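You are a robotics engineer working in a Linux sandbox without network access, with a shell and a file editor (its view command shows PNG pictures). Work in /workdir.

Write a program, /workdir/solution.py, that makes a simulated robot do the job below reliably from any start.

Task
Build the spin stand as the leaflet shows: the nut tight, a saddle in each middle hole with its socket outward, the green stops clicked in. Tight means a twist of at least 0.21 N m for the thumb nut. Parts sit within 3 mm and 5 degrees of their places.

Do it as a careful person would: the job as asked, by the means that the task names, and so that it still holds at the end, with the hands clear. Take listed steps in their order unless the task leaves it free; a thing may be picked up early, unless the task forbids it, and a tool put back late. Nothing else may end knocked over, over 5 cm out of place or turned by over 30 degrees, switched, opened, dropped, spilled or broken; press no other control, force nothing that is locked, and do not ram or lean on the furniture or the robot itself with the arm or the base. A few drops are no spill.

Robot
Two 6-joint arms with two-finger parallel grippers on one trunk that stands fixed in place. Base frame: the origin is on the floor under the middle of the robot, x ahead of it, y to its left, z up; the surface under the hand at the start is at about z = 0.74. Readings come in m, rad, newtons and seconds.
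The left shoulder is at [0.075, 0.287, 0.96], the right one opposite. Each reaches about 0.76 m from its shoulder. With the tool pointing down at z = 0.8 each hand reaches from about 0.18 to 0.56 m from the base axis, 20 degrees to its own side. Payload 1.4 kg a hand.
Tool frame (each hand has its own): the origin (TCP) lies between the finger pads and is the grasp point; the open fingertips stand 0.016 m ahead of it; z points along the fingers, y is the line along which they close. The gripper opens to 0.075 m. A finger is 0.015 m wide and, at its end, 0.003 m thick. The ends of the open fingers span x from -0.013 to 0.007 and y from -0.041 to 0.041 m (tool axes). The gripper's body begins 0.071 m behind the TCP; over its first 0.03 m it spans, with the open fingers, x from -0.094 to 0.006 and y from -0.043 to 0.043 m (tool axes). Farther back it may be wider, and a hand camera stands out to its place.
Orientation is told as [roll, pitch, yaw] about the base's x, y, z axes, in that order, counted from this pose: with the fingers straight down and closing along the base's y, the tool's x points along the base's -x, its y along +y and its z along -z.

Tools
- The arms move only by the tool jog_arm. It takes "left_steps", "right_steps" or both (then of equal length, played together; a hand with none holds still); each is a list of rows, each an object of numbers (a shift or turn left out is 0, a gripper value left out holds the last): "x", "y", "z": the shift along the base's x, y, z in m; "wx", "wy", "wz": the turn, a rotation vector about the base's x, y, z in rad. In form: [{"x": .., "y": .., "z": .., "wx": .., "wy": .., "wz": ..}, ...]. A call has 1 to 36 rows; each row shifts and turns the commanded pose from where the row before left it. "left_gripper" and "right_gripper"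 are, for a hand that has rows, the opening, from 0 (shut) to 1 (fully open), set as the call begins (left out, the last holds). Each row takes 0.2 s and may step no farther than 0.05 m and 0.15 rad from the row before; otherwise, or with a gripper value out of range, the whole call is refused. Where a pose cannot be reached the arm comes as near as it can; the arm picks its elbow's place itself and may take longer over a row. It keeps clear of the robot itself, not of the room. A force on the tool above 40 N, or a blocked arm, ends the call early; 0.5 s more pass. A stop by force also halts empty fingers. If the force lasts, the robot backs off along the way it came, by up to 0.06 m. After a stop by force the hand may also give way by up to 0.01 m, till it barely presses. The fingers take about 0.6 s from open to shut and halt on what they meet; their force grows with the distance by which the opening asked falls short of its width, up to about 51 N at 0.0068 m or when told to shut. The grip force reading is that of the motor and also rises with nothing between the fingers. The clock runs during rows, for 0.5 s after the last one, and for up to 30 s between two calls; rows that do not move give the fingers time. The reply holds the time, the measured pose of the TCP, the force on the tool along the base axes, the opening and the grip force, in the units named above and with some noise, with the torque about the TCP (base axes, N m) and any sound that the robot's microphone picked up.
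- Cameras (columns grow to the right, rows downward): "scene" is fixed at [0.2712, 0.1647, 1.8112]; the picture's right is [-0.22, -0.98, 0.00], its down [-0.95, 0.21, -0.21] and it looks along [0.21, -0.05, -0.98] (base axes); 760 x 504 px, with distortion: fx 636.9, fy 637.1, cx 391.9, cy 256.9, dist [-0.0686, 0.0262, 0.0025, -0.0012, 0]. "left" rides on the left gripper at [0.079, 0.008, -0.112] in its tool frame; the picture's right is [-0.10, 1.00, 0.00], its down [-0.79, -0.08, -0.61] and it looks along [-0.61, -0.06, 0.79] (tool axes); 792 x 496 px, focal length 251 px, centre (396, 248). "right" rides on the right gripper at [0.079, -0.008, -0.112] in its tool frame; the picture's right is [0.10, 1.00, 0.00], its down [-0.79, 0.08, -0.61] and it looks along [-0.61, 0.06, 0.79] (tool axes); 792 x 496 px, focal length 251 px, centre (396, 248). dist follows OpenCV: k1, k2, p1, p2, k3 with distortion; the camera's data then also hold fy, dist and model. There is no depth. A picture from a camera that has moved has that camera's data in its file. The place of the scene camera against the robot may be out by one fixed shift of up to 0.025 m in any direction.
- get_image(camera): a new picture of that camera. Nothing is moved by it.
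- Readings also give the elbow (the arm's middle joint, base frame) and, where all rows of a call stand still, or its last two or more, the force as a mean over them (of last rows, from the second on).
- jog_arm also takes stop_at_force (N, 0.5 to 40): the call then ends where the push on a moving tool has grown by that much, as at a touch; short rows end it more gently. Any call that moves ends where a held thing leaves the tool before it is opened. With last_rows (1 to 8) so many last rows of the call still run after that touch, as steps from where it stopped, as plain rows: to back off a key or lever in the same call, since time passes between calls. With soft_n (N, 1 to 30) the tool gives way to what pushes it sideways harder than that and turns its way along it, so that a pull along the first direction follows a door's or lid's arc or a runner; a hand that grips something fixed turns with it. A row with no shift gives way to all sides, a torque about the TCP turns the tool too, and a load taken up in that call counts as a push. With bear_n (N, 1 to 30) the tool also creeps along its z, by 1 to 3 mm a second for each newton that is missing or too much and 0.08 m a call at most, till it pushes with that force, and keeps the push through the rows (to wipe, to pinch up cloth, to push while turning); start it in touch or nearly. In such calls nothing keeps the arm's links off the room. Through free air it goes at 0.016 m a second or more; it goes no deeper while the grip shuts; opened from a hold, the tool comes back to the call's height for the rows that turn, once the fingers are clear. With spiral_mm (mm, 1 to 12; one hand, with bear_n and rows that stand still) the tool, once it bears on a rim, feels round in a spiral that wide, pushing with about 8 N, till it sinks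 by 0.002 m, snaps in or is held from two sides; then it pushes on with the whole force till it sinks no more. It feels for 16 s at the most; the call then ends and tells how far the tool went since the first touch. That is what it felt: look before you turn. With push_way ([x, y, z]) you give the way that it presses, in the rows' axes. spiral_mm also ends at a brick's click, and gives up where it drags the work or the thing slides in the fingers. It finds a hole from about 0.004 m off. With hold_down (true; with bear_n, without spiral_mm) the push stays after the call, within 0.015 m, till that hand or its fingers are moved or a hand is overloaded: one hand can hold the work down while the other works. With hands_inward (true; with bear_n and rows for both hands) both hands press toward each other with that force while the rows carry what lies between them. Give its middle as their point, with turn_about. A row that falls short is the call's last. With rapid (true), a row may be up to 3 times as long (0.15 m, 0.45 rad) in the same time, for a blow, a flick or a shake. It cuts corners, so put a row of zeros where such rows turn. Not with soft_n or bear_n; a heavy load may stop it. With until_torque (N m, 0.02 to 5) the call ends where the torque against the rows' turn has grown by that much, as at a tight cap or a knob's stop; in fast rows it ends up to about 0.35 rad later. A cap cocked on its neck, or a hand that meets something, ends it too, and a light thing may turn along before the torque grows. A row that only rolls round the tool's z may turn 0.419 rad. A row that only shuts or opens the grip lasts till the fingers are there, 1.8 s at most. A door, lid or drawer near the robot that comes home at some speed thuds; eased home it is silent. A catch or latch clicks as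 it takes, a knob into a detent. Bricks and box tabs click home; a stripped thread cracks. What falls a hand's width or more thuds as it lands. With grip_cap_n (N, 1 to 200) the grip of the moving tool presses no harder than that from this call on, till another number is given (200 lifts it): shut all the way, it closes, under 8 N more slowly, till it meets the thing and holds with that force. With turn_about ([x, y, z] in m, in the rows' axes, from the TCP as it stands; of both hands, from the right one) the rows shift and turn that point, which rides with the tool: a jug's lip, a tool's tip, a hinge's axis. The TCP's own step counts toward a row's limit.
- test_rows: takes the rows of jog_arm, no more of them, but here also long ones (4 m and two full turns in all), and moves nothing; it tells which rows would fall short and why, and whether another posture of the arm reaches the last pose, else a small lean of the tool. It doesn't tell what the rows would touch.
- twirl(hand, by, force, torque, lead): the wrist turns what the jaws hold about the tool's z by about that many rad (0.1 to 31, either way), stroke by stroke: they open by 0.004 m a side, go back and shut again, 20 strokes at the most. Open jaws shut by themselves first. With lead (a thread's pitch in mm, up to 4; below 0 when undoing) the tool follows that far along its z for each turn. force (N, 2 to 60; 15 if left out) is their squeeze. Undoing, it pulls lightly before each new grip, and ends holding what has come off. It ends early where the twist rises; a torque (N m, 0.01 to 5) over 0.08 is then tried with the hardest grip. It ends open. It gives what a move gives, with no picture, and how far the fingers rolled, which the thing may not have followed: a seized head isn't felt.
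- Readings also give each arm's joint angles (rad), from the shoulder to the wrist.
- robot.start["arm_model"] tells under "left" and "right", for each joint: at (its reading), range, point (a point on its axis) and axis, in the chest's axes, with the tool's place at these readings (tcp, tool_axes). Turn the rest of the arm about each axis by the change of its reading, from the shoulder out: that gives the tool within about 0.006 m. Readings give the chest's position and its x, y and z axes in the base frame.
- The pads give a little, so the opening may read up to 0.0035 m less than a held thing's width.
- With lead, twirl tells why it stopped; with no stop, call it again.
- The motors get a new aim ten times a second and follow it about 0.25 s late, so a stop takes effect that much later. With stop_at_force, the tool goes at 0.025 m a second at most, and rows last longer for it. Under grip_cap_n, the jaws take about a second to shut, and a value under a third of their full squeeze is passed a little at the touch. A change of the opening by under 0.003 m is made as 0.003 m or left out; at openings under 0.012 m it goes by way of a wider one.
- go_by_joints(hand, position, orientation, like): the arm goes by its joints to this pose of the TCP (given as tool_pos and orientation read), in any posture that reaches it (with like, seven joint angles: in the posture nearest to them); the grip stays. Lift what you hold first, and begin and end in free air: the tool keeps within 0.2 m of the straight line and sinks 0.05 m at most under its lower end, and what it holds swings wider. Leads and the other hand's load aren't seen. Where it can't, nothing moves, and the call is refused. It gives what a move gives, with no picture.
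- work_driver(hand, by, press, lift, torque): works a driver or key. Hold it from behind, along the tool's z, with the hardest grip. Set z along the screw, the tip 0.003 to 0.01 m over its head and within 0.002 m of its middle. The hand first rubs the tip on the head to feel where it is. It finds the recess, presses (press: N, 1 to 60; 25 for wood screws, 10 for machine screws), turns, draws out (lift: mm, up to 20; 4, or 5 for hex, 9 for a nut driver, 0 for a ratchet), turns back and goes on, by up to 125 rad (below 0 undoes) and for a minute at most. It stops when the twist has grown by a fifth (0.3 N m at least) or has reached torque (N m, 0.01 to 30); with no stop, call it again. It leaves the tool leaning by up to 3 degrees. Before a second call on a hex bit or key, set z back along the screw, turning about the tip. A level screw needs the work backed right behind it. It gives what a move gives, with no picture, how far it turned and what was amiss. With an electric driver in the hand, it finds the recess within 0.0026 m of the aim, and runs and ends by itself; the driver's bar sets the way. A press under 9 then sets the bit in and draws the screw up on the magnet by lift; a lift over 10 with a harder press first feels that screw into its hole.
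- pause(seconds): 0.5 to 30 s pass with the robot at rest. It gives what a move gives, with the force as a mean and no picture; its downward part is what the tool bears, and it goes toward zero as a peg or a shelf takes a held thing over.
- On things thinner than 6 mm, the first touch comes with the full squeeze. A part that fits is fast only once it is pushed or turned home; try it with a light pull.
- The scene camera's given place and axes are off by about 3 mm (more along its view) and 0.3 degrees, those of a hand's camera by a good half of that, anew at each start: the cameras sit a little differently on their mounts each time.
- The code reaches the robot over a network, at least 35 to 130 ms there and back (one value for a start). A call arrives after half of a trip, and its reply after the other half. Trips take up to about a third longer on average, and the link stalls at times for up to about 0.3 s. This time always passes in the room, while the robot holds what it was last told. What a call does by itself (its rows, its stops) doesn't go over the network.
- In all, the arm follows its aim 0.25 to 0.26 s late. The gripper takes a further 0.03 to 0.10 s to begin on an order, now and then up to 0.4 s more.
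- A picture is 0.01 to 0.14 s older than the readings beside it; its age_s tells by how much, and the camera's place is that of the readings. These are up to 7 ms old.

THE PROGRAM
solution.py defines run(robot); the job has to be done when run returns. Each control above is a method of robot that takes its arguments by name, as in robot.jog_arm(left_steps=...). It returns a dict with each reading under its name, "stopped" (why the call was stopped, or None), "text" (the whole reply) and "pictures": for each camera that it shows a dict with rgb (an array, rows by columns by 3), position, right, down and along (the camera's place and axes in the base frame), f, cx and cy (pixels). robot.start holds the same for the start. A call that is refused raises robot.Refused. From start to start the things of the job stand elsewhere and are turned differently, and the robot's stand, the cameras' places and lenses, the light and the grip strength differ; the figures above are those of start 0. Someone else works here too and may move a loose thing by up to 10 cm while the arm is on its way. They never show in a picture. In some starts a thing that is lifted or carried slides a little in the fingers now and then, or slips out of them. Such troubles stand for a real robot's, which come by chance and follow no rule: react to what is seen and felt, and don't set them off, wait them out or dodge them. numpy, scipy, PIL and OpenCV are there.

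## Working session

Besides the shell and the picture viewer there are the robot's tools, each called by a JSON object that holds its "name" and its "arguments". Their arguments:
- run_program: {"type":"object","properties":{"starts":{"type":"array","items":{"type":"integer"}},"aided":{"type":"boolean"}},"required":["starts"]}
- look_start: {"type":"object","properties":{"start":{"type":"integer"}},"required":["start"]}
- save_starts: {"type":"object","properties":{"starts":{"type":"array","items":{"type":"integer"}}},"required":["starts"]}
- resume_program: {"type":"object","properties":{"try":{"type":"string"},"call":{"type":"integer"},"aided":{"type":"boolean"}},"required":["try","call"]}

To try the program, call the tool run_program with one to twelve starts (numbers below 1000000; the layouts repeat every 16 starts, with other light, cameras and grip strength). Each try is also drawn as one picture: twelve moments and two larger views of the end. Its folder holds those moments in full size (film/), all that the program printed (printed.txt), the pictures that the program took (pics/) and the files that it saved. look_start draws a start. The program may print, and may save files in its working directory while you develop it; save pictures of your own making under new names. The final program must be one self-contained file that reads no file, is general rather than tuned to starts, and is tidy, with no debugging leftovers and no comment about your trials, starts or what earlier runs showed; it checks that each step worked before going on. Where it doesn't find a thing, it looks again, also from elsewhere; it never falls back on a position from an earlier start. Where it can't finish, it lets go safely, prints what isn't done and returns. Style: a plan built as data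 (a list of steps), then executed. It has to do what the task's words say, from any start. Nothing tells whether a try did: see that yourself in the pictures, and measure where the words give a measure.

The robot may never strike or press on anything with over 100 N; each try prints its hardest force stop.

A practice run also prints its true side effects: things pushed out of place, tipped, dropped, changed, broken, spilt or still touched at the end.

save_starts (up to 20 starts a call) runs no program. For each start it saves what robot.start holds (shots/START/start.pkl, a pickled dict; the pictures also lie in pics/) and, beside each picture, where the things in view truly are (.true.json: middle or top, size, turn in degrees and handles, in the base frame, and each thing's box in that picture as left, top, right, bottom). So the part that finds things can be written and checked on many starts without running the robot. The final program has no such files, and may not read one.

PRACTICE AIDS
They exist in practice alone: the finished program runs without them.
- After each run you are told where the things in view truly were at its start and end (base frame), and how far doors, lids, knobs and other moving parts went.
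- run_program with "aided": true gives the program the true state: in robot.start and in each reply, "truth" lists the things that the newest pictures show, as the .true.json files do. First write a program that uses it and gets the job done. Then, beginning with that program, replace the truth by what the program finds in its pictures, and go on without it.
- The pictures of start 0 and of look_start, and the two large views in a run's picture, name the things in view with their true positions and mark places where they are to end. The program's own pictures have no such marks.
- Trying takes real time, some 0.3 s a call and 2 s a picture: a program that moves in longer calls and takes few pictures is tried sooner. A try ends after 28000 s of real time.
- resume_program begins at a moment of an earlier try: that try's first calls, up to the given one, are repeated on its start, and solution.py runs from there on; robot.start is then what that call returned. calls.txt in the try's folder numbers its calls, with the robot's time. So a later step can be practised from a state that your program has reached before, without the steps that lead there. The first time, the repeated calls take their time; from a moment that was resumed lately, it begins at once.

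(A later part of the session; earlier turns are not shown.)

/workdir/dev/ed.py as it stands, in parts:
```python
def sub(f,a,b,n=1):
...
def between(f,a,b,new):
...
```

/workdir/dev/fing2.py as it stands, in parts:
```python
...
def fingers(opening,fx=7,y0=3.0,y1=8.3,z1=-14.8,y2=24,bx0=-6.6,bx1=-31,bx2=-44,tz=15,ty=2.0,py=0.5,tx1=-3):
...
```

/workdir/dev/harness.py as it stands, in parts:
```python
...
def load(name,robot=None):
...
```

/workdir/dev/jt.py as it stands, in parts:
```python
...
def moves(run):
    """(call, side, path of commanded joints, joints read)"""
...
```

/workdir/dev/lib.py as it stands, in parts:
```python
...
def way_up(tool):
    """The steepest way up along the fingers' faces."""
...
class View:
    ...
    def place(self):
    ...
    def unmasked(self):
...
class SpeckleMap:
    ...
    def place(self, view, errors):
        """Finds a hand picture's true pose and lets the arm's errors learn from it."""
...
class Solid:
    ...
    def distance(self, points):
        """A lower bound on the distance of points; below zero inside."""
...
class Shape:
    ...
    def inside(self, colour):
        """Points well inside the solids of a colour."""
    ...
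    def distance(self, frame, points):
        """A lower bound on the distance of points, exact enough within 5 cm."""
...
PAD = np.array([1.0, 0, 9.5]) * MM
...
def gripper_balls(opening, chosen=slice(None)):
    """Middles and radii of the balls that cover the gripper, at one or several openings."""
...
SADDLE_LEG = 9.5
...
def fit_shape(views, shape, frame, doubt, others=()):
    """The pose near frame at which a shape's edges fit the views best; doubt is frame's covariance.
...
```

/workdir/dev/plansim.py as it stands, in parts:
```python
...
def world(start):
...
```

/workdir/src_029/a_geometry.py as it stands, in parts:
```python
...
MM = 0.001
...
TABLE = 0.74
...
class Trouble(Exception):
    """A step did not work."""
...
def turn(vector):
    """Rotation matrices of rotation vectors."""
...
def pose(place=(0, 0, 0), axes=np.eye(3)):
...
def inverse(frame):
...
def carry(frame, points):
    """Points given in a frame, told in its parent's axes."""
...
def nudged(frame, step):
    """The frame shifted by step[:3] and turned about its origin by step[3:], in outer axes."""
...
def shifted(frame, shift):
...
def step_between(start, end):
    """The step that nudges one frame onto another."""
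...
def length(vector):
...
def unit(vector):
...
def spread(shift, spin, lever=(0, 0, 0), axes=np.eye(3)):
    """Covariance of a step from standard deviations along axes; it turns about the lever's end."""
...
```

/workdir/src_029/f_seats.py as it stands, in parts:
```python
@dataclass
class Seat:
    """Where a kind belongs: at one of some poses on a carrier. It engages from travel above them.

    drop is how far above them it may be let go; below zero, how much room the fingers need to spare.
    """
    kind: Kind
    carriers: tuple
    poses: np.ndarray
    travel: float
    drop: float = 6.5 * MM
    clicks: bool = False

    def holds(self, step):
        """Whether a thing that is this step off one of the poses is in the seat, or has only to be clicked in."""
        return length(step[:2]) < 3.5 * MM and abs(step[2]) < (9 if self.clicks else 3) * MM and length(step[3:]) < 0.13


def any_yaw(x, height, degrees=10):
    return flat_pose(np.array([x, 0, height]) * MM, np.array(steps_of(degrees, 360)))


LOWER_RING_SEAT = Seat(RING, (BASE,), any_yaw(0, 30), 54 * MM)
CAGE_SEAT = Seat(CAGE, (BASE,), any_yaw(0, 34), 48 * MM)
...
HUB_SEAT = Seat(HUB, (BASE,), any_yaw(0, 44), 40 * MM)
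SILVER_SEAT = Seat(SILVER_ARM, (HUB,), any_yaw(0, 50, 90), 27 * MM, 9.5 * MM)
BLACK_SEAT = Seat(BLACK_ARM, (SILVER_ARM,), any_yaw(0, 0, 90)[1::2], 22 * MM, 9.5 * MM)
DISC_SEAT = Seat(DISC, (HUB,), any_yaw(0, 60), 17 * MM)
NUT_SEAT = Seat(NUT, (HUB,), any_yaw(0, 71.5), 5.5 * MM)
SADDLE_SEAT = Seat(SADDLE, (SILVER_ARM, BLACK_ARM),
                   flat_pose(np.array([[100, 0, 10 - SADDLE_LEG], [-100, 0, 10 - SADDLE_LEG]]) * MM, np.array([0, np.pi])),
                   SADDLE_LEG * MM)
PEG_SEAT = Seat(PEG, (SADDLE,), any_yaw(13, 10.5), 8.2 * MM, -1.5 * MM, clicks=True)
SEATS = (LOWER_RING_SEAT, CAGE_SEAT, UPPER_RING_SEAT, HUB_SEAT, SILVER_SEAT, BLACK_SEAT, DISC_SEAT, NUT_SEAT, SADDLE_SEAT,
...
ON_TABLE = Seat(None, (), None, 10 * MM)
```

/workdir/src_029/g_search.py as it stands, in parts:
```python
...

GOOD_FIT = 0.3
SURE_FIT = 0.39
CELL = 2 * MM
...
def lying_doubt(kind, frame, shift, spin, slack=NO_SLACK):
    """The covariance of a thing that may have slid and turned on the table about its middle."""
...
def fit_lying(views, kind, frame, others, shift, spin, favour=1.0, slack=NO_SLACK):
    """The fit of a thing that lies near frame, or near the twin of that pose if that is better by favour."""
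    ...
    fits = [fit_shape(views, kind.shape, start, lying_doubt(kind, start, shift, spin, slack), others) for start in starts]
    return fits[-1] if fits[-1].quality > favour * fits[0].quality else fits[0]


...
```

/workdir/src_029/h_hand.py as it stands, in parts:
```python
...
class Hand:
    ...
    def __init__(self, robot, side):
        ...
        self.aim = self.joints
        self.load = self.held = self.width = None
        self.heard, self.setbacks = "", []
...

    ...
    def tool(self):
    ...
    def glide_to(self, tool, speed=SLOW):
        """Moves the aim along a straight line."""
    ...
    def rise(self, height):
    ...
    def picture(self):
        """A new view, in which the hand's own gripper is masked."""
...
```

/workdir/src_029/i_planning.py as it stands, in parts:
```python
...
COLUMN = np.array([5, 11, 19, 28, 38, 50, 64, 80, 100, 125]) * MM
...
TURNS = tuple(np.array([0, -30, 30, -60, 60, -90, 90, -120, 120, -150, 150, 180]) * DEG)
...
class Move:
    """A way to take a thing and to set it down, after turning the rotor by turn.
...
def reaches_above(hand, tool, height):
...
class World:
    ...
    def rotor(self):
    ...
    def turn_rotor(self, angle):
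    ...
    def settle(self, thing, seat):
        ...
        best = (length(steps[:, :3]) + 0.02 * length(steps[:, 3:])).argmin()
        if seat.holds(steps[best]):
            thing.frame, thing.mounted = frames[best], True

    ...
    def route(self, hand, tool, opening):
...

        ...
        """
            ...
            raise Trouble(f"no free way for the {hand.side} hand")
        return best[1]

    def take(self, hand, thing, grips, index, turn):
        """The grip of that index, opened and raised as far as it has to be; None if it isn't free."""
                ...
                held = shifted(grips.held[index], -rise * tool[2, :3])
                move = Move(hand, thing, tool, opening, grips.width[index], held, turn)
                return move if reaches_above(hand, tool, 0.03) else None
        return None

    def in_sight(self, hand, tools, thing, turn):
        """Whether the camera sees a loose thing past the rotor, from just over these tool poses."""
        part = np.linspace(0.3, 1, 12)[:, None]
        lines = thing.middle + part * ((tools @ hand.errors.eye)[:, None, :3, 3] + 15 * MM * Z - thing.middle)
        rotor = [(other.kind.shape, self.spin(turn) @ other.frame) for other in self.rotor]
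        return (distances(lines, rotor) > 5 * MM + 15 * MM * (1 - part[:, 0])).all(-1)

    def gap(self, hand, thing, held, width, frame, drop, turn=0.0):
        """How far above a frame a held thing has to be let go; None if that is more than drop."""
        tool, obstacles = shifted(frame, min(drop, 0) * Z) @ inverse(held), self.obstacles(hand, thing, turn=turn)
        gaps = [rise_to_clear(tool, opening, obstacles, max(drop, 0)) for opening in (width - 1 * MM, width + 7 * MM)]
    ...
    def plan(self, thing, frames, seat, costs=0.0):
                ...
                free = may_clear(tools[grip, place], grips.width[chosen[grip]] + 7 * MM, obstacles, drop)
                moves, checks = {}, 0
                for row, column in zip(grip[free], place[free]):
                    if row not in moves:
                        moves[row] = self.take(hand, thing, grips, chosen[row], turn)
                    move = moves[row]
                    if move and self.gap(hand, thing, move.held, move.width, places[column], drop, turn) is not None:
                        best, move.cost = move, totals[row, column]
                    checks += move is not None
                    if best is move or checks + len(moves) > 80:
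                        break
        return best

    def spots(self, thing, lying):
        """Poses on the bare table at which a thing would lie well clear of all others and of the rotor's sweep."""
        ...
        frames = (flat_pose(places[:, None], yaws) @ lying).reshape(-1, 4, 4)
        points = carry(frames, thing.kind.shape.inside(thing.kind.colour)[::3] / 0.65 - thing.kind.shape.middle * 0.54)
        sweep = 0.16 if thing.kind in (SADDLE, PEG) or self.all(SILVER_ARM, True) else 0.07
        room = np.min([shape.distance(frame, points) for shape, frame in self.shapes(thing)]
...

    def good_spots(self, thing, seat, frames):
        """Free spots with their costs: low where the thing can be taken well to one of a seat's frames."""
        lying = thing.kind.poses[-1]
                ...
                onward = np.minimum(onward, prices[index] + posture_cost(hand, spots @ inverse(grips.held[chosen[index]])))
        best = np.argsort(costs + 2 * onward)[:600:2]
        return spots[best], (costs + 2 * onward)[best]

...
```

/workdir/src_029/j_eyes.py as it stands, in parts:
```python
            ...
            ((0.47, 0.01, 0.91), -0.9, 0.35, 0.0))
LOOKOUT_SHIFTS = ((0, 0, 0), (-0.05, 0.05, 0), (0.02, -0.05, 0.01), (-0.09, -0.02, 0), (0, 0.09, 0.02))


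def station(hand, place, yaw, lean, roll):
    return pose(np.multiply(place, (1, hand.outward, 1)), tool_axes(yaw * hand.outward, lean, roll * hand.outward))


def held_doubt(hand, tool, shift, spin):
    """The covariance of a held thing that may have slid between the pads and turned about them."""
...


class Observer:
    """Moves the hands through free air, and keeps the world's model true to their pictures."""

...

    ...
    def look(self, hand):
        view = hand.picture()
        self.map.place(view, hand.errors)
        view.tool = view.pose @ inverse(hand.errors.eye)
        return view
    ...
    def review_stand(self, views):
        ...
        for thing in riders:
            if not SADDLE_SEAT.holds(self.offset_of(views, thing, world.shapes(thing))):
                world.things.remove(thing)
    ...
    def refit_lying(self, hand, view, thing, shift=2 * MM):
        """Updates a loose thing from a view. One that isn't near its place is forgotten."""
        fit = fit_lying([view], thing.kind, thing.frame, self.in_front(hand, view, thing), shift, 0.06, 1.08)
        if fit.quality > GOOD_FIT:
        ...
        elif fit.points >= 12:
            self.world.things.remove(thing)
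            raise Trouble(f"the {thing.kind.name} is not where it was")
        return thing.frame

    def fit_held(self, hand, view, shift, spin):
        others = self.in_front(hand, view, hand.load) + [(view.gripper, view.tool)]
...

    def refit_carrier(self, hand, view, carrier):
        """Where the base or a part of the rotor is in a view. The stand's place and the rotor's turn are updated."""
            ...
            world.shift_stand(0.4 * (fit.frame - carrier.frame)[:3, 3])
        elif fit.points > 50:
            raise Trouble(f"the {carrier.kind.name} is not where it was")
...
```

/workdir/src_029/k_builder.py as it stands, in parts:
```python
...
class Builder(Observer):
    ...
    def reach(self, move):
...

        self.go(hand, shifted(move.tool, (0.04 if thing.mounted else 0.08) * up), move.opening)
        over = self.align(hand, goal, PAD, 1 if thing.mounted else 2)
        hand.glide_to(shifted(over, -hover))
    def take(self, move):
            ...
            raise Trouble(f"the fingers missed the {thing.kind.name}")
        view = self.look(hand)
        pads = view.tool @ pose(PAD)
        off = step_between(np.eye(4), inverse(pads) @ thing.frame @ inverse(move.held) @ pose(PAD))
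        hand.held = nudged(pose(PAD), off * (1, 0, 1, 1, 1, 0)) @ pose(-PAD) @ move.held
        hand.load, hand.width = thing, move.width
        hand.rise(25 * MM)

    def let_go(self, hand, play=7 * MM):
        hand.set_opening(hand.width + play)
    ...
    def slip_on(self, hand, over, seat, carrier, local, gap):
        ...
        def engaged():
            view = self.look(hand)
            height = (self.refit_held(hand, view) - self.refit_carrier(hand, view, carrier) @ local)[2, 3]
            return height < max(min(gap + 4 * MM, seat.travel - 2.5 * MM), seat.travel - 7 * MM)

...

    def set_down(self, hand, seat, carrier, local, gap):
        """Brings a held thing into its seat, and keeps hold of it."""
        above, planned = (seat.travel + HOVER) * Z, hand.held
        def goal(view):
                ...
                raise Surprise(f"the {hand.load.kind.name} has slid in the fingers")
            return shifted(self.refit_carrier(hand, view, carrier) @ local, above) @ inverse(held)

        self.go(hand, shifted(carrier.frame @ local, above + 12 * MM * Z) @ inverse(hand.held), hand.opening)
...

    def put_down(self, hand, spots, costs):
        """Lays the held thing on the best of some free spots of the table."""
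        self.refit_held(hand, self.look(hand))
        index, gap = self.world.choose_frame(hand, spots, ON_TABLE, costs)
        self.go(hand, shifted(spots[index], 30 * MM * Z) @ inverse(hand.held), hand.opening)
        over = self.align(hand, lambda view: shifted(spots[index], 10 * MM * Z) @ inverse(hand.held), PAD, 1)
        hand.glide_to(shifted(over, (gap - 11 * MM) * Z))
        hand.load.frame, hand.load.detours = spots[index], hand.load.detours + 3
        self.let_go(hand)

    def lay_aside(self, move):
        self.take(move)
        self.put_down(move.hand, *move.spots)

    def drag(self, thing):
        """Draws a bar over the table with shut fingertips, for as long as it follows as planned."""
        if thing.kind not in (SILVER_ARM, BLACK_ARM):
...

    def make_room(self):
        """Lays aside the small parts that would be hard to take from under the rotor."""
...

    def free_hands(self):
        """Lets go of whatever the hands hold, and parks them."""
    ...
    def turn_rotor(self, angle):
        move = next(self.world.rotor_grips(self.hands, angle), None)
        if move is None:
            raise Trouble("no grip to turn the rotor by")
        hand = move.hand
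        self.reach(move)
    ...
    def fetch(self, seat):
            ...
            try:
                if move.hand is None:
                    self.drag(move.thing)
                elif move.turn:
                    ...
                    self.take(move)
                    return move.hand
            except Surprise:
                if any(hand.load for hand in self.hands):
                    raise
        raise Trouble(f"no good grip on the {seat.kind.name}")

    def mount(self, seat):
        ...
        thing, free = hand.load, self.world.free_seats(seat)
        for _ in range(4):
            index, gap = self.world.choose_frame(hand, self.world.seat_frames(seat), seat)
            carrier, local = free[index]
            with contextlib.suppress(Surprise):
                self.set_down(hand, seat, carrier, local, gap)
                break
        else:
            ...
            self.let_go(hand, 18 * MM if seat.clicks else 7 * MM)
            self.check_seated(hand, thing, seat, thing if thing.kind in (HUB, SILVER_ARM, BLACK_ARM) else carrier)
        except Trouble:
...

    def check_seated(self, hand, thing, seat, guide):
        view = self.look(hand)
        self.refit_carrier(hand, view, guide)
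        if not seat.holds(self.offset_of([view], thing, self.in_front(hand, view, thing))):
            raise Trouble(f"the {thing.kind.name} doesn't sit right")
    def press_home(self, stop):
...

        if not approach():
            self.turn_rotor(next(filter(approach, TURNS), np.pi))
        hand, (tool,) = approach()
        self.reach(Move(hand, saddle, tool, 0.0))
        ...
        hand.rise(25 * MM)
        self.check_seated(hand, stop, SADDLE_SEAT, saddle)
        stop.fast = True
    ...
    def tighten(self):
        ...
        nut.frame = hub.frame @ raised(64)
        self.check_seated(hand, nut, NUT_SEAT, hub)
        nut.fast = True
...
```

```bash
cd /workdir/dev && timeout 500 python3 closing.py 029 33 37 34 2>&1 | cut -c1-150
```

```text
33 66 bearing r q0.43 fwd+0.1 z-0.1 [-0.2 -0.1|-0.5 +0.7 q0.63] [-0.1 -0.0|-0.6 +1.0 q0.60] [-0.2 -0.0|-0.5 +0.7 q0.64] 
33 98 ball cage q0.64 fwd+0.1 z+0.1 [+0.1 +0.2|-0.2 +0.3 q0.77] [+0.1 +0.2|+0.3 +0.0 q0.76] [+0.1 +0.2|-0.1 +0.3 q0.76] 
33 137 bearing r q0.61 fwd-1.3 z-0.0 [-1.2 -0.1|-1.5 +0.5 q0.60] [-1.1 -0.3|-1.9 +1.0 q0.64] [-1.2 -0.2|-1.8 +1.2 q0.68] 
33 299 clamp dis q0.56 fwd+1.9 z+0.3 [+0.2 +0.8|-0.5 +1.1 q0.39] [+0.2 +0.8|-0.7 +1.5 q0.39] [+0.2 +0.8|-0.8 +1.5 q0.40] 
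33 326 thumb nut q0.76 fwd+2.8 z+0.3 [+0.7 +1.1|+2.6 +0.4 q0.41] [+0.6 +1.2|+1.5 +0.9 q0.41] [+0.6 +1.2|+1.8 +0.8 q0.37] MISS
33 445 saddle    q0.85 fwd-0.1 z+0.2 [-0.1 +0.3|-0.3 +0.7 q0.88] [-0.0 +0.3|-0.4 +0.9 q0.88] [-0.1 +0.3|-0.3 +0.8 q0.88] 
33 470 saddle    q0.86 fwd-0.1 z+0.2 [-0.0 +0.3|-0.4 +0.9 q0.87] [-0.1 +0.3|-0.5 +0.9 q0.89] [-0.1 +0.3|-0.3 +0.7 q0.84] 
33 570 saddle    q0.88 fwd+0.2 z+0.1 [+0.2 +0.3|-0.1 +0.6 q0.85] [+0.2 +0.3|+0.2 +0.3 q0.85] [+0.2 +0.3|-0.0 +0.5 q0.86] 
33 610 saddle    q0.87 fwd-0.8 z+0.2 [-0.5 -0.0|-0.9 +0.4 q0.86] [-0.5 +0.0|-0.8 +0.4 q0.86] [-0.5 +0.0|-0.7 +0.3 q0.87] 
33 641 green sto q0.76 fwd-0.1 z-0.1 [-0.1 +0.1|+0.3 +0.3 q0.81] [+0.0 +0.0|+0.3 -0.2 q0.85] [+0.0 +0.0|+0.5 -0.2 q0.86] 
33 684 green sto q0.59 fwd-0.4 z+0.2 [+0.1 -0.2|-0.0 -1.7 q0.79] [+0.1 -0.2|+0.1 -2.0 q0.74] [+0.1 -0.2|+0.0 -2.1 q0.80] 
33 728 green sto q0.64 fwd+1.0 z+0.2 [+0.5 +0.0|+0.6 +1.5 q0.77] [+0.5 +0.0|+0.6 +1.3 q0.78] [+0.5 +0.0|+0.5 +1.3 q0.77] MISS
37 34 bearing r q0.68 fwd-0.5 z+0.1 [-0.6 +0.3|-0.8 +1.6 q0.78] [-0.6 +0.3|-0.7 +1.3 q0.83] [-0.6 +0.3|-0.7 +1.2 q0.84] 
37 63 ball cage q0.62 fwd+1.2 z-0.0 [+0.3 +0.8|+3.5 -1.6 q0.67] [+0.3 +0.8|+0.9 +0.7 q0.71] [+0.3 +0.8|+0.7 +0.7 q0.68] 
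37 95 bearing r q0.29 fwd+2.0 z+0.1 [+0.5 +0.7|+6.5 -0.6 q0.45] [+0.6 +0.7|+4.8 +0.3 q0.46] [+0.5 +0.8|+2.3 -0.1 q0.56] MISS
37 313 clamp dis q0.44 fwd+2.3 z+0.1 [+0.4 +1.2|+0.5 +1.3 q0.33] [+0.4 +1.1|+1.1 +1.1 q0.35] [+0.4 +1.1|+0.8 +1.2 q0.36] MISS
34 36 green sto q0.73 fwd-0.5 z+0.3 
34 57 bearing r q0.48 fwd+0.2 z-0.0 [+0.1 -0.1|-0.7 +1.2 q0.55] [+0.1 +0.0|-0.8 +1.6 q0.54] [-0.0 +0.1|-1.2 +3.6 q0.48] 
34 86 ball cage q0.53 fwd-1.0 z-0.2 [-0.7 -0.7|-2.0 -0.5 q0.61] [-0.7 -0.7|-2.4 +0.4 q0.67] [-0.6 -0.7|-3.1 +0.9 q0.64] MISS
34 147 bearing r q0.41 fwd-1.2 z+0.1 [-1.2 -0.1|-1.4 +0.3 q0.54] [-1.3 +0.1|-1.3 +0.4 q0.56] [-1.4 +0.1|-1.5 +0.8 q0.56] 
34 348 clamp dis q0.50 fwd+0.3 z-0.0 [-0.0 -0.0|-0.6 +0.2 q0.33] [+0.0 +0.0|-0.1 +0.0 q0.32] [+0.0 +0.0|+0.1 -0.0 q0.32] 
34 373 thumb nut q0.49 fwd-0.0 z-0.1 [+0.1 -0.1|+0.0 -0.3 q0.62] [+0.1 -0.1|-0.0 -0.3 q0.67] [+0.1 +0.0|-0.1 -0.1 q0.66] 
34 555 saddle    q0.79 fwd+0.3 z+0.2 [+0.3 +0.2|+0.1 +0.5 q0.79] [+0.4 +0.1|+0.5 -0.0 q0.81] [+0.4 +0.2|+0.6 -0.1 q0.84] 
34 580 saddle    q0.79 fwd+0.2 z+0.1 [-0.3 +0.7|-1.3 +1.8 q0.78] [-0.2 +0.6|-1.2 +1.9 q0.77] [-0.2 +0.7|-1.1 +1.8 q0.76] 
34 630 saddle    q0.76 fwd+1.0 z+0.1 [+0.7 +0.5|+1.2 +0.1 q0.75] [+0.7 +0.6|+0.6 +0.7 q0.71] [+0.7 +0.5|+0.6 +0.7 q0.72] MISS
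34 674 saddle    q0.82 fwd-0.1 z+0.1 [-0.2 +0.4|-0.8 +1.5 q0.65] [-0.3 +0.6|-1.2 +2.0 q0.70] [-0.4 +0.7|-1.1 +1.9 q0.70] 
```

```bash
cd /workdir && cat > tmp/e1.py <<'EOF'
import sys; sys.path.insert(0,'/workdir/dev')
from ed import *
# 1 tolerances
between('f_seats.py','@dataclass\nclass Seat','def any_yaw','''@dataclass
class Seat:
    """Where a kind belongs: at one of some poses on a carrier. It engages from travel above them.

    drop is how far above them it may be let go; below zero, how much room the fingers need to spare.
    A thing that is seen up to slack above them counts as in place, or has only to be clicked in.
    """
    kind: Kind
    carriers: tuple
    poses: np.ndarray
    travel: float
    drop: float = 6.5 * MM
    slack: float = 5.5 * MM
    clicks: bool = False


def sits(step, slack):
    """Whether a thing that is seen this step off its pose is in place."""
    return length(step[:2]) < 3.5 * MM and abs(step[2]) < slack and length(step[3:]) < 0.13


''')
sub('f_seats.py','any_yaw(0, 50, 90), 27 * MM, 9.5 * MM)','any_yaw(0, 50, 90), 27 * MM, 9.5 * MM, 4 * MM)')
sub('f_seats.py','[1::2], 22 * MM, 9.5 * MM)','[1::2], 22 * MM, 9.5 * MM, 4 * MM)')
sub('f_seats.py','any_yaw(0, 71.5), 5.5 * MM)','any_yaw(0, 71.5), 5.5 * MM, slack=SNUG)')
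sub('f_seats.py','                   SADDLE_LEG * MM)','                   SADDLE_LEG * MM, slack=4.5 * MM)')
sub('f_seats.py','-1.5 * MM, clicks=True)','-1.5 * MM, 9 * MM, clicks=True)')
sub('f_seats.py','LOWER_RING_SEAT = ','SNUG = 3.2 * MM\nLOWER_RING_SEAT = ')
sub('i_planning.py','if seat.holds(steps[best]):','if sits(steps[best], seat.slack):')
sub('j_eyes.py','if not SADDLE_SEAT.holds(self.offset_of(views, thing, world.shapes(thing))):','if not sits(self.offset_of(views, thing, world.shapes(thing)), SNUG):')
sub('k_builder.py','self.check_seated(hand, thing, seat, thing if','self.check_seated(hand, thing, seat.slack, thing if')
sub('k_builder.py','def check_seated(self, hand, thing, seat, guide):','def check_seated(self, hand, thing, slack, guide):')
sub('k_builder.py','if not seat.holds(self.offset_of([view], thing, self.in_front(hand, view, thing))):','if not sits(self.offset_of([view], thing, self.in_front(hand, view, thing)), slack):')
sub('k_builder.py','self.check_seated(hand, stop, SADDLE_SEAT, saddle)','self.check_seated(hand, stop, SNUG, saddle)')
sub('k_builder.py','self.check_seated(hand, nut, NUT_SEAT, hub)','self.check_seated(hand, nut, SNUG, hub)')
# 2 lost fits
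sub('g_search.py','GOOD_FIT = 0.3\n','POOR_FIT = 0.15\nGOOD_FIT = 0.3\n')
sub('j_eyes.py','        elif fit.points > 50:','        elif fit.points > 50 and fit.quality < POOR_FIT:')
between('j_eyes.py','        fit = fit_lying([view], thing.kind, thing.frame, self.in_front','            self.world.things.remove(thing)\n            raise Trouble(f"the {thing.kind.name} is not where','''        others = self.in_front(hand, view, thing)
        fit = fit_lying([view], thing.kind, thing.frame, others, shift, 0.06, 1.08)
        if fit.quality < SURE_FIT:
            fit = better(fit, fit_lying([view], thing.kind, thing.frame, others, 3 * shift, 0.15, 1.08, thing.kind.slack))
        if fit.quality > GOOD_FIT:
            thing.frame = fit.frame
        elif fit.points >= 12 and fit.quality < 1.4 * POOR_FIT:
''')
sub('g_search.py','''    return fits[-1] if fits[-1].quality > favour * fits[0].quality else fits[0]
''','''    worths = [fit.quality * np.sqrt(fit.points) for fit in fits]
    return fits[-1] if worths[-1] > favour * worths[0] else fits[0]


def better(fit, wider):
    """A fit, or one from a wider search if that is clearly better."""
    return wider if wider.quality > max(1.25 * fit.quality, SURE_FIT) else fit
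''')
# 5 held
between('j_eyes.py','    def fit_held(','    def refit_carrier','''    def fit_held(self, hand, view, held, doubt):
        others = self.in_front(hand, view, hand.load) + [(view.gripper, view.tool)]
        return fit_shape([view.unmasked()], hand.load.kind.shape, view.tool @ held, doubt, others)

    def refit_held(self, hand, view):
        """Where the load is in a view. If it has slid or swung in the fingers, its grip is updated."""
        best = close = self.fit_held(hand, view, hand.held, held_doubt(view.tool, hand.held, 0.6 * MM, 0.015))
        for swing, shift, spin, unless in HELD_SEARCHES:
            if best.quality < unless:
                held = pose(PAD, turn(swing * Y)) @ pose(-PAD) @ hand.held
                best = better(best, self.fit_held(hand, view, held, held_doubt(view.tool, held, shift, spin)))
        if best is not close:
            hand.held = inverse(view.tool) @ best.frame
        return best.frame

    def find_grip(self, hand, planned):
        """How the load lies between the fingers that have just shut on it, and may have pushed it over the table."""
        view, thing = self.look(hand), hand.load
        fit = self.fit_held(hand, view, inverse(view.tool) @ thing.frame, lying_doubt(thing.kind, thing.frame, 2 * MM, 0.03))
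        frame = fit.frame if fit.quality > GOOD_FIT else thing.frame
        off = step_between(np.eye(4), inverse(view.tool @ pose(PAD)) @ frame @ inverse(planned) @ pose(PAD))
        return nudged(pose(PAD), off * (1, 0, 1, 1, 1, 0)) @ pose(-PAD) @ planned

''')
between('j_eyes.py','def held_doubt','class Observer','''def held_doubt(tool, held, shift, spin):
    """The covariance of a held thing that may have slid between the pads and turned about them."""
    lever = carry(tool, PAD) - carry(tool, held[:3, 3])
    return spread((shift, 0.3 * MM, shift), (0.02, spin, 0.02), lever, tool[:3, :3])


''')
sub('j_eyes.py','''(0, 0.09, 0.02))
''','''(0, 0.09, 0.02))
# Swing, shift and spin with which a held thing is sought, unless a fit of this quality is found already.
HELD_SEARCHES = ((0, 4 * MM, 0.15, 1), (0, 9 * MM, 0.4, SURE_FIT)) + tuple(
    (swing, 5 * MM, 0.2, GOOD_FIT) for swing in (0.5, -0.5, 0.95, -0.95))
''')
# 3 take
between('k_builder.py','        view = self.look(hand)\n        pads =','        hand.rise(25 * MM)\n\n    def let_go','''        hand.load, hand.width = thing, move.width
        hand.held = hand.taken = self.find_grip(hand, move.held)
''')
sub('h_hand.py','self.load = self.held = self.width = None','self.load = self.held = self.taken = self.width = None')
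# 4 engaged
sub('k_builder.py','''            height = (self.refit_held(hand, view) - self.refit_carrier(hand, view, carrier) @ local)[2, 3]
            return height < max(min(gap + 4 * MM, seat.travel - 2.5 * MM), seat.travel - 7 * MM)''','''            off = (self.refit_held(hand, view) - self.refit_carrier(hand, view, carrier) @ local)[:3, 3]
            return length(off[:2]) < 6 * MM and off[2] < max(min(gap + 4 * MM, seat.travel - 2.5 * MM), seat.travel - 7 * MM)''')
sub('k_builder.py','''    def set_down(self, hand, seat, carrier, local, gap):
        """Brings a held thing into its seat, and keeps hold of it."""''','''    def set_down(self, hand, seat, carrier, local, gap, farther):
        """Brings a held thing into its seat, and keeps hold of it. It aims farther off along the line of sight."""''')
sub('k_builder.py','''            return shifted(self.refit_carrier(hand, view, carrier) @ local, above) @ inverse(held)
''','''            frame = self.refit_carrier(hand, view, carrier) @ local
            return shifted(frame, above + farther * unit((frame[:3, 3] - view.place) * (1, 1, 0))) @ inverse(held)
''')
sub('k_builder.py','''        for _ in range(4):
            index, gap''','''        for farther in np.array([0, 0, -1.3, 1.3]) * MM:
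            index, gap''')
sub('k_builder.py','self.set_down(hand, seat, carrier, local, gap)\n','self.set_down(hand, seat, carrier, local, gap, farther)\n')
# put down a swung thing
between('k_builder.py','    def put_down(','    def lay_aside','''    def put_down(self, hand, spots, costs):
        """Lays the held thing on the best of some free spots of the table; on its edge, if it has swung far in the fingers."""
        self.refit_held(hand, self.look(hand))
        try:
            frames, (index, gap) = spots, self.world.choose_frame(hand, spots, ON_TABLE, costs)
        except Trouble:
            frames = spots @ inverse(hand.taken) @ hand.held
            frames = shifted(frames, max(TABLE - carry(frames[0], hand.load.kind.shape.corners)[:, 2].min(), 0) * Z)
            index, gap = self.world.choose_frame(hand, frames, ON_TABLE, costs)
        self.go(hand, shifted(frames[index], 30 * MM * Z) @ inverse(hand.held), hand.opening)
        over = self.align(hand, lambda view: shifted(frames[index], 10 * MM * Z) @ inverse(hand.held), PAD, 1)
        hand.glide_to(shifted(over, (gap - 11 * MM) * Z))
        hand.load.frame, hand.load.detours = spots[index], hand.load.detours + 3
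        self.let_go(hand)

''')
# 6, 7 spots
sub('i_planning.py','''        points = carry(frames, thing.kind.shape.inside(thing.kind.colour)[::3] / 0.65 - thing.kind.shape.middle * 0.54)
''','''        outline = thing.kind.shape.edges[:, 0]
        points = carry(frames, outline[np.unique(np.rint(carry(lying, outline)[:, :2] / (16 * MM)), axis=0, return_index=True)[1]])
''')
sub('i_planning.py','''        best = np.argsort(costs + 2 * onward)[:600:2]
''','''        order = np.argsort(costs + 2 * onward)
        strips = np.digitize(spots[order, 1, 3], (-0.15, 0.15))
        best = np.concatenate([order[strips == strip][:240:2] for strip in range(3)])
''')
sub('i_planning.py','"""Free spots with their costs: low where','"""Free spots within either hand\'s reach, with their costs: low where')
# 8 partial turns
sub('k_builder.py','''        move = next(self.world.rotor_grips(self.hands, angle), None)
        if move is None:
            raise Trouble("no grip to turn the rotor by")
''','''        """Turns the rotor by an angle, or by as much of it as one grip allows."""
        for angle in (angle, angle / 2, angle / 4):
            move = next(self.world.rotor_grips(self.hands, angle), None)
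            if move:
                break
        else:
            raise Trouble("no grip to turn the rotor by")
''')
sub('k_builder.py','''        if not approach():
            self.turn_rotor(next(filter(approach, TURNS), np.pi))
''','''        for _ in range(4):
            if not approach():
                self.turn_rotor(next(filter(approach, TURNS), np.pi))
''')
# 9 risk near the rotor
sub('i_planning.py','''                move = Move(hand, thing, tool, opening, grips.width[index], held, turn)
                return move if reaches_above(hand, tool, 0.03) else None
        return None
''','''                move = Move(hand, thing, tool, opening, grips.width[index], held, turn)
                return move if reaches_above(hand, tool, 0.03) else None
        return None

    def risk(self, move):
        """The cost of passing close by the rotor on the way down to a thing on the table."""
        if move.thing.aloft:
            return 0.0
        middles, radii = gripper_balls(move.opening)
        points = carry(shifted(move.tool, np.outer(COLUMN[::2], way_up(move.tool))), middles)
        room = min(((part.kind.shape.distance(self.spin(move.turn) @ part.frame, points) - radii).min()
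                    for part in self.rotor), default=1)
        return 3 * max(1 - room / (12 * MM), 0)
''')
between('i_planning.py','                moves, checks = {}, 0','        return best\n\n    def spots','''                moves, checks = {}, 0
                for row, column in zip(grip[free], place[free]):
                    if totals[row, column] >= best.cost or checks + len(moves) > 80:
                        break
                    if row not in moves:
                        move = self.take(hand, thing, grips, chosen[row], turn)
                        moves[row] = move and replace(move, cost=self.risk(move))
                    move = moves[row]
                    if move and totals[row, column] + move.cost < best.cost:
                        checks += 1
                        if self.gap(hand, thing, move.held, move.width, places[column], drop, turn) is not None:
                            best = replace(move, cost=totals[row, column] + move.cost)
''')
# 10 make_room
between('k_builder.py','    def make_room(','    def free_hands','''    @contextlib.contextmanager
    def replanning(self):
        """A surprise while the hands are empty only calls for a new plan."""
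        try:
            yield
        except Surprise:
            if any(hand.load for hand in self.hands):
                raise

    def make_room(self):
        """Lays aside the small parts that would be hard to take from under the rotor."""
        for seat in () if self.world.rotor else (SADDLE_SEAT, PEG_SEAT):
            for move in itertools.islice(iter(lambda: self.world.early_move(seat), None), 8):
                with self.replanning():
                    self.lay_aside(move)

''')
sub('k_builder.py','''            try:
                if move.hand is None:''','''            with self.replanning():
                if move.hand is None:''')
sub('k_builder.py','''                    return move.hand
            except Surprise:
                if any(hand.load for hand in self.hands):
                    raise
''','''                    return move.hand
''')
# 11 look again, lower hover
sub('j_eyes.py','''        view = hand.picture()
        self.map.place(view, hand.errors)
''','''        """A view from a hand, placed on the map. If it doesn't match the map, the arm gets time to come to rest."""
        view = hand.picture()
        self.map.place(view, hand.errors)
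        if not view.hits and len(view.marks) >= 12:
            self.robot.pause(seconds=0.7)
            view = hand.picture()
            self.map.place(view, hand.errors)
''')
sub('k_builder.py','''        self.go(hand, shifted(move.tool, (0.04 if thing.mounted else 0.08) * up), move.opening)
''','''        heights = [height for height in (0.08, 0.06) if not thing.mounted and hand.room(shifted(move.tool, height * up)) > 0.06]
        self.go(hand, shifted(move.tool, max(heights, default=0.04) * up), move.opening)
''')
EOF
python3 tmp/e1.py && grep -n "import" src/a_geometry.py && grep -n "holds\|held_doubt\|fit_held" -r src dev/*.py | cut -c1-140; cat dev/harness.py
```

```text
6:import collections
7:import contextlib
8:import copy
9:import itertools
10:from dataclasses import dataclass
12:import cv2
13:import numpy as np
14:from scipy.spatial import ConvexHull, cKDTree
15:from scipy.spatial.transform import Rotation
src/k_builder.py:54:            off = (self.refit_held(hand, view) - self.refit_carrier(hand, view, carrier) @ local)[:3, 3]
src/k_builder.py:97:            held = inverse(view.tool) @ self.refit_held(hand, view)
src/k_builder.py:113:        self.refit_held(hand, self.look(hand))
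src/i_planning.py:451:        """A grip that holds the rotor, the other hand, and its stroke round the nut."""
src/j_eyes.py:18:def held_doubt(tool, held, shift, spin):
src/j_eyes.py:176:    def fit_held(self, hand, view, held, doubt):
src/j_eyes.py:180:    def refit_held(self, hand, view):
src/j_eyes.py:182:        best = close = self.fit_held(hand, view, hand.held, held_doubt(view.tool, hand.held, 0.6 * MM, 0.015))
src/j_eyes.py:186:                best = better(best, self.fit_held(hand, view, held, held_doubt(view.tool, held, shift, spin)))
src/j_eyes.py:194:        fit = self.fit_held(hand, view, inverse(view.tool) @ thing.frame, lying_doubt(thing.kind, thing.frame, 2 * MM, 0.0
dev/closing.py:20:                f=[f for f in F.get(k,[]) if f['who']=='fit_held']
dev/harness.py:84:QUIET=('fill','travel','fit_mounted','look','in_front','fit_held','refit_held','refit_carrier','refit_lying','park','scene
dev/lib.py:856:    def holds(self, step):
dev/lib.py:1535:        if seat.holds(steps[best]):
dev/lib.py:1744:        """A grip that holds the rotor, the other hand, and its stroke round the nut."""
dev/lib.py:1844:def held_doubt(hand, tool, shift, spin):
dev/lib.py:1976:            if not SADDLE_SEAT.holds(self.offset_of(views, thing, world.shapes(thing))):
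dev/lib.py:1994:    def fit_held(self, hand, view, shift, spin):
dev/lib.py:1997:                         held_doubt(hand, view.tool, shift, spin), others)
dev/lib.py:1999:    def refit_held(self, hand, view):
dev/lib.py:2001:        best = close = self.fit_held(hand, view, 0.6 * MM, 0.015)
dev/lib.py:2004:                wide = self.fit_held(hand, view, shift, spin)
dev/lib.py:2103:            height = (self.refit_held(hand, view) - self.refit_carrier(hand, view, carrier) @ local)[2, 3]
dev/lib.py:2146:            held = inverse(view.tool) @ self.refit_held(hand, view)
dev/lib.py:2161:        self.refit_held(hand, self.look(hand))
dev/lib.py:2272:        if not seat.holds(self.offset_of([view], thing, self.in_front(hand, view, thing))):
"""Development only: runs lib with tracing, checkpoints and resuming."""
import os,sys; sys.path.insert(0,'/workdir/dev')
from rec import *
import lib,traceback,functools,io,json
from lib import *
np.set_printoptions(precision=1,suppress=True,linewidth=200,floatmode='fixed')
KINDS={k.name:k for k in (BASE,JIG,LEAFLET)+PARTS}
class P(pickle.Pickler):
    def persistent_id(s,o):
        if isinstance(o,Kind): return ('k',o.name)
        if isinstance(o,Rec): return ('r',)
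class U(pickle.Unpickler):
    robot=None
    def persistent_load(s,p): return KINDS[p[1]] if p[0]=='k' else s.robot
def save(B,name):
    for h in B.hands: h.reply=strip(h.reply)
    with open(name,'wb') as f: P(f).dump(B)
def load(name,robot=None):
    u=U(open(name,'rb')); u.robot=robot; return u.load()
G={'depth':0,'rec':None,'out':None,'pics':0}
def say(*a):
    if G['out']: print(f"{G['rec'].n:4d}"+' '*G['depth'],*a,file=G['out'],flush=True)
def describe(T):
    z=T[:3,2]; y=T[:3,1]; yaw=np.arctan2(-y[0],y[1]); h=np.array([np.cos(yaw),np.sin(yaw),0])
    return f'{(T[:3,3]-TABLE*Z)*1e3} y{yaw/DEG:.0f} l{np.arctan2(z@h,-z[2])/DEG:.0f} r{np.arcsin(y[2])/DEG:.0f}'
def st(s): return f'{s[:3]*1e3}mm {s[3:]/DEG}deg'
def brief(a):
    if isinstance(a,Hand): return a.side
    if isinstance(a,Thing): return f'{a.kind.name}@{((a.place-TABLE*Z)*1e3).round().astype(int)}'
    if isinstance(a,Seat): return a.kind.name
    if isinstance(a,Move): return f'[{a.hand.side} {brief(a.thing)} {describe(a.tool)} open{a.opening*1e3:.0f} turn{a.turn/DEG:.0f} c{a.cost:.1f}]' if a.hand else '[none]'
    if isinstance(a,np.ndarray): return describe(a) if a.shape==(4,4) else st(a) if a.shape==(6,) else str(a*1e3) if a.shape==(3,) else f'arr{a.shape}'
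    if isinstance(a,(float,np.floating)): return f'{a:.4g}'
    if isinstance(a,(bool,np.bool_,int,str)): return str(a)
    return '.'
def trace(cls,name,result=True):
    f=getattr(cls,name)
    @functools.wraps(f)
    def g(s,*a,**k):
        say(name,*[brief(x) for x in a]); G['depth']+=1
        try:
            r=f(s,*a,**k)
            if result and r is not None: say('->',brief(r))
            return r
        except Trouble as e:
            if not hasattr(e,'said'): say('SURPRISE' if isinstance(e,Surprise) else 'TROUBLE',e); e.said=1
            raise
        finally: G['depth']-=1
    setattr(cls,name,g)
def install():
    names={id(k.shape):k.name for k in KINDS.values()}
    f0=lib.fit_shape
    def fit(views,shape,frame,doubt,others=()):
        r=f0(views,shape,frame,doubt,others)
        if len(views)>1 and sys._getframe(2).f_code.co_name in ('offset_of','trial_'): say(f'  fit review {names[id(shape)]} q{r.quality:.2f} n{r.points} d{st(step_between(frame,r.frame))}')
        if len(views)==1 and hasattr(views[0],'call') and id(shape) in names and not G.get('quiet'):
            who=sys._getframe(1).f_code.co_name
            say(f'  fit {who} {names[id(shape)]} q{r.quality:.2f} n{r.points} d{st(step_between(frame,r.frame))}')
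            G['rec'].note(kind=names[id(shape)],call=views[0].call,start=frame,frame=r.frame,quality=r.quality,who=who,doubt=doubt)
        return r
    lib.fit_shape=fit
    l0=Observer.look
    def look(s,hand):
        v=l0(s,hand); v.call=G['rec'].n
        say(f'look {hand.side} hits {v.hits}/{len(v.marks)} sd{np.sqrt(np.trace(v.doubt[:3,:3]))*1e3:.2f} tool {describe(v.tool)} vs model {(v.tool-hand.tool)[:3,3]*1e3}')
        G['rec'].note(view=v.call,pose=v.pose,tool=v.tool,tone=v.table_tone,opening=hand.opening,held=hand.held if hand.load else None,load=hand.load.kind.name if hand.load else None,
                      things=[(t.kind.name,t.frame,t.mounted) for t in s.world.things if t is not hand.load],side=hand.side)
        return v
    Observer.look=look
    p0=Hand.play
    def play(s,aims,opening=None,**k):
        try: return p0(s,aims,opening,**k)
        finally:
            say(f'  {sys._getframe(2).f_code.co_name}.{sys._getframe(1).f_code.co_name} {s.side[0]} rows{len(aims)} trail{(s.tool-s.aimed)[:3,3]*1e3} F{s.force} Tz{s.reply[s.side+"_torque"][2]:.2f} open{s.opening*1e3:.1f}',
                *[f'{k}={v}' for k,v in s.reply.items() if k in('stopped','heard') and v])
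    Hand.play=play
    for cls in (Observer,Builder):
        for n,f in list(vars(cls).items()):
            if callable(f) and not n.startswith('_') and n not in QUIET: trace(cls,n)
    s0=lib.search
    def search(views,kind,count,others,hints=(),table=None):
        r=s0(views,kind,count,others,hints,table); say('search',kind.name,count,*[f'{brief(Thing(kind,f.frame))} q{f.quality:.2f}' for f in r]); return r
    lib.search=search
QUIET=('fill','travel','fit_mounted','look','in_front','fit_held','refit_held','refit_carrier','refit_lying','park','scene','find_loose_things')
def begin(robot,resume=None):
    rec=Rec(robot); G['rec']=rec; G['out']=open('trace.txt','w'); install()
    if resume: B=load(f'/workdir/runs/{resume[0]}/state_{resume[1]}.pkl',rec); rec.n=B.call
    else: B=Builder(rec)
    return B
def checkpoint(B,name):
    B.call=G['rec'].n; save(B,f'state_{name}.pkl'); say(f'=== state {name} at call {B.call} cpu {time.process_time():.0f}')
class Enough(BaseException): pass
def drive(B,first=0,last=99,troubles=99):
    """The plan with checkpoints; the first round begins at step first."""
    S={'first':first,'n':0}
    m0=Builder.mount
    def mount(s,seat): m0(s,seat); checkpoint(s,f'm{len(s.world.rotor)}')
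    Builder.mount=mount
    def wrap_step(i,name,skill):
        def f(b,*a):
            if i<S['first']: return
            S['first']=0
            if i>last: raise Enough
            n=G['rec'].n; say('=== step',i,name)
            try: getattr(b,skill.__name__)(*a)
            except Exception as e:
                if not isinstance(e,Trouble): say('ERROR',traceback.format_exc()[-900:])
                S['n']+=1; checkpoint(b,f't{S["n"]}')
                if S['n']>=troubles: print('stop at trouble',e); raise Enough
                raise
            if G['rec'].n>n and skill.__name__ in ('survey','make_room','tighten'): checkpoint(b,f'{skill.__name__}{S["n"]}')
        return f
    try: carry_out(B,[(name,wrap_step(i,name,skill),*a) for i,(name,skill,*a) in enumerate(PLAN)])
    except Enough: pass
def guarded(B,f):
    try: f()
    except Exception: say(traceback.format_exc()[-700:] if not isinstance(sys.exc_info()[1],Trouble) else ''); print(traceback.format_exc()[-200:]); checkpoint(B,'error')
```

```bash
cd /workdir && python3 - <<'EOF'
import sys; sys.path.insert(0,'/workdir/dev')
from ed import *
sub('a_geometry.py','from dataclasses import dataclass','from dataclasses import dataclass, replace')
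sub('g_search.py','POOR_FIT = 0.15','POOR_FIT = 0.18')
sub('j_eyes.py','1.4 * POOR_FIT','POOR_FIT')
sub('/workdir/dev/harness.py',"QUIET=('fill',","QUIET=('replanning','fill',")
EOF
python3 build.py && cat dev/fake.py dev/rec.py
```

```text
"""A kinematic stand-in for the robot, with perfect sight: catches errors in the flow."""
import sys,random; sys.path.insert(0,'/workdir/dev')
import harness, lib, plansim
from harness import *
from plansim import world
class Robot:
    Refused=ValueError
    def __init__(s,start):
        s.start=pickle.load(open(f'/workdir/shots/{start%16}/start.pkl','rb')); s.T={h:read_tool(s.start,h) for h in('left','right')}
        s.o={'left':.075,'right':.075}; s.width=0; s.strokes=0; s.rows=0; s.snap=False
    def jog_arm(s,**k):
        r={'stopped':None,'text':''}
        for h in s.T:
            for row in k.get(h+'_steps',[]):
                st=np.array([row[a] for a in ROW_KEYS]); assert length(st[:3])<=0.05 and length(st[3:])<=0.15,st
                s.T[h]=nudged(s.T[h],st); s.rows+=1
            if h+'_gripper' in k: s.o[h]=k[h+'_gripper']*.075 or s.width
            r.update({h+'_tool_pos':s.T[h][:3,3],h+'_orientation':Rotation.from_matrix(s.T[h][:3,:3]@TOOL_DOWN).as_euler('xyz'),h+'_opening':s.o[h],h+'_force':[0,0,0],h+'_torque':[0,0,0.5*(s.strokes>3)]})
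        if 'until_torque' in k:
            s.strokes+=1
            if s.strokes>3: r['stopped']='torque'
        if s.snap: r['heard']='snap'
        return r
    def get_image(s,**k): return {}
class V: pass
def run(start,noise):
    R=Robot(start); rec=Rec(R); G['rec']=rec; B=Builder(rec); W=world(start); rnd=random.Random(start)
    def look(s,hand):
        rec.get_image(); v=V(); v.tool=hand.tool; v.gripper=None; v.unmasked=lambda:v; v.hits=1; return v
    Observer.look=look
    def fit(views,shape,frame,doubt,others=()):
        if noise and sys._getframe(2).f_code.co_name=='<genexpr>' and shape is SADDLE.shape and sys._getframe(4).f_code.co_name=='plug_in': return Fit(frame,0.5+(frame[2,3]-.83)*20*rnd.random(),100)
        return Fit(frame,0.8,100)
    lib.fit_shape=fit; lib.best_views=lambda v,*a:v
    def survey(s):
        for h in s.hands: s.park(h)
        for h in s.hands: s.tour(h,LOOKOUT_SHIFTS[s.surveys%5]+0.04*Z*bool(s.world.all(HUB,True)))
        s.surveys+=1
        if not s.world.things: s.world.things,s.world.table=W.things,W.table
    Observer.survey=Builder.survey=survey
    r0=ORIG['reach']
    def reach(s,m): R.width=0; r0(s,m); R.width=m.width or 0
    Builder.reach=reach
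    c0=ORIG['click']
    def click(s,*a): R.snap=not noise or rnd.random()<0.5; r=c0(s,*a); R.snap=False; return r
    Builder.click=click
    t=time.process_time(); out=io.StringIO()
    def wrap(skill):
        def f(b,*a):
            try: getattr(b,skill.__name__)(*a)
            except Exception as e:
                if not isinstance(e,Trouble): print(traceback.format_exc()[-600:])
                raise
        return f
    with contextlib.redirect_stdout(out): carry_out(B,[(n,wrap(s),*a) for n,s,*a in PLAN])
    print(start,f'calls {rec.n} rows {R.rows} cpu {time.process_time()-t:.0f}',out.getvalue().replace('\n',' | ')[:900],flush=True)
os.chdir('/workdir/tmp')
ORIG={'reach':Builder.reach,'click':Builder.click}
for a in sys.argv[1:]: run(int(a.rstrip('n')),a.endswith('n'))
"""Development only: logs every call and its reply (pictures are saved by the tool itself)."""
import os; os.environ['OMP_NUM_THREADS']='1'; os.environ['OPENBLAS_NUM_THREADS']='1'
import pickle,time,copy
def strip(r):
    r=dict(r)
    if r.get('pictures'): r['pictures']={k:{a:b for a,b in c.items() if a!='rgb'} for k,c in r['pictures'].items()}
    return r
class Rec:
    def __init__(s,robot):
        s.r=robot; s.start=robot.start; s.Refused=robot.Refused; s.n=0; s.f=open('log.pkl','wb'); s.put('start',{},robot.start)
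    def put(s,*a): pickle.dump((s.n,a[0],a[1],strip(a[2])),s.f); s.f.flush()
    def note(s,**kw): s.put('note',kw,{})
    def __getattr__(s,n):
        if n.startswith('_'): raise AttributeError(n)
        def f(**kw):
            s.n+=1; r=getattr(s.r,n)(**kw); s.put(n,kw,r); return r
        return f
    def __reduce__(s): return (type(None),())
def read_log(run):
    import glob
    out=[]; f=open(f'/workdir/runs/{run}/log.pkl','rb')
    while True:
        try: out.append(pickle.load(f))
        except (EOFError,pickle.UnpicklingError): break
    files=sorted(glob.glob(f'/workdir/runs/{run}/pics/*.png'),key=lambda p:int(os.path.basename(p).split('_')[0]))
    for cam in ('scene','left','right'):
        F=[p for p in files if p.endswith(cam+'.png')]; C=[e[3]['pictures'][cam] for e in out if cam in (e[3].get('pictures') or {})]
        for p,c in zip(F[len(F)-len(C):],C): c['file']=p
    return out
def picture(run,entry,cam=None):
    import cv2
    n,name,kw,r=entry; cam=cam or kw['camera']; c=dict(r['pictures'][cam]); c['rgb']=cv2.imread(c['file'])[...,::-1].copy(); return c
```

```bash
cd /workdir/dev && sed -i 's/v.hits=1; return v/v.hits=1; v.place=(hand.tool@hand.errors.eye)[:3,3]; return v/' fake.py && (timeout 560 python3 fake.py 0n 1 6 13 > ../tmp/f1.txt 2>&1 &) ; timeout 560 python3 fake.py 14 12n 5 9 > ../tmp/f2.txt 2>&1; sleep 5; cat ../tmp/f1.txt ../tmp/f2.txt | cut -c1-600
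```

```text
0 calls 677 rows 3904 cpu 42 The spin stand is built. | 
1 calls 606 rows 3461 cpu 31 The spin stand is built. | 
6 calls 609 rows 3568 cpu 34 The spin stand is built. | 
13 calls 624 rows 3690 cpu 40 The spin stand is built. | 
14 calls 633 rows 3672 cpu 97 Trouble with the green stops: no way to bring the green stop to its place | Trouble with the green stops: no way to bring the green stop to its place | Trouble with the green stops: no way to bring the green stop to its place | Trouble with the green stops: no way to bring the green stop to its place | Trouble with the green stops: no way to bring the green stop to its place | Trouble with the green stops: no way to bring the green stop to its place | Not done: the green stops, the last look | 
12 calls 615 rows 3445 cpu 32 The spin stand is built. | 
5 calls 697 rows 4110 cpu 82 The spin stand is built. | 
9 calls 610 rows 3533 cpu 35 The spin stand is built. | 
```

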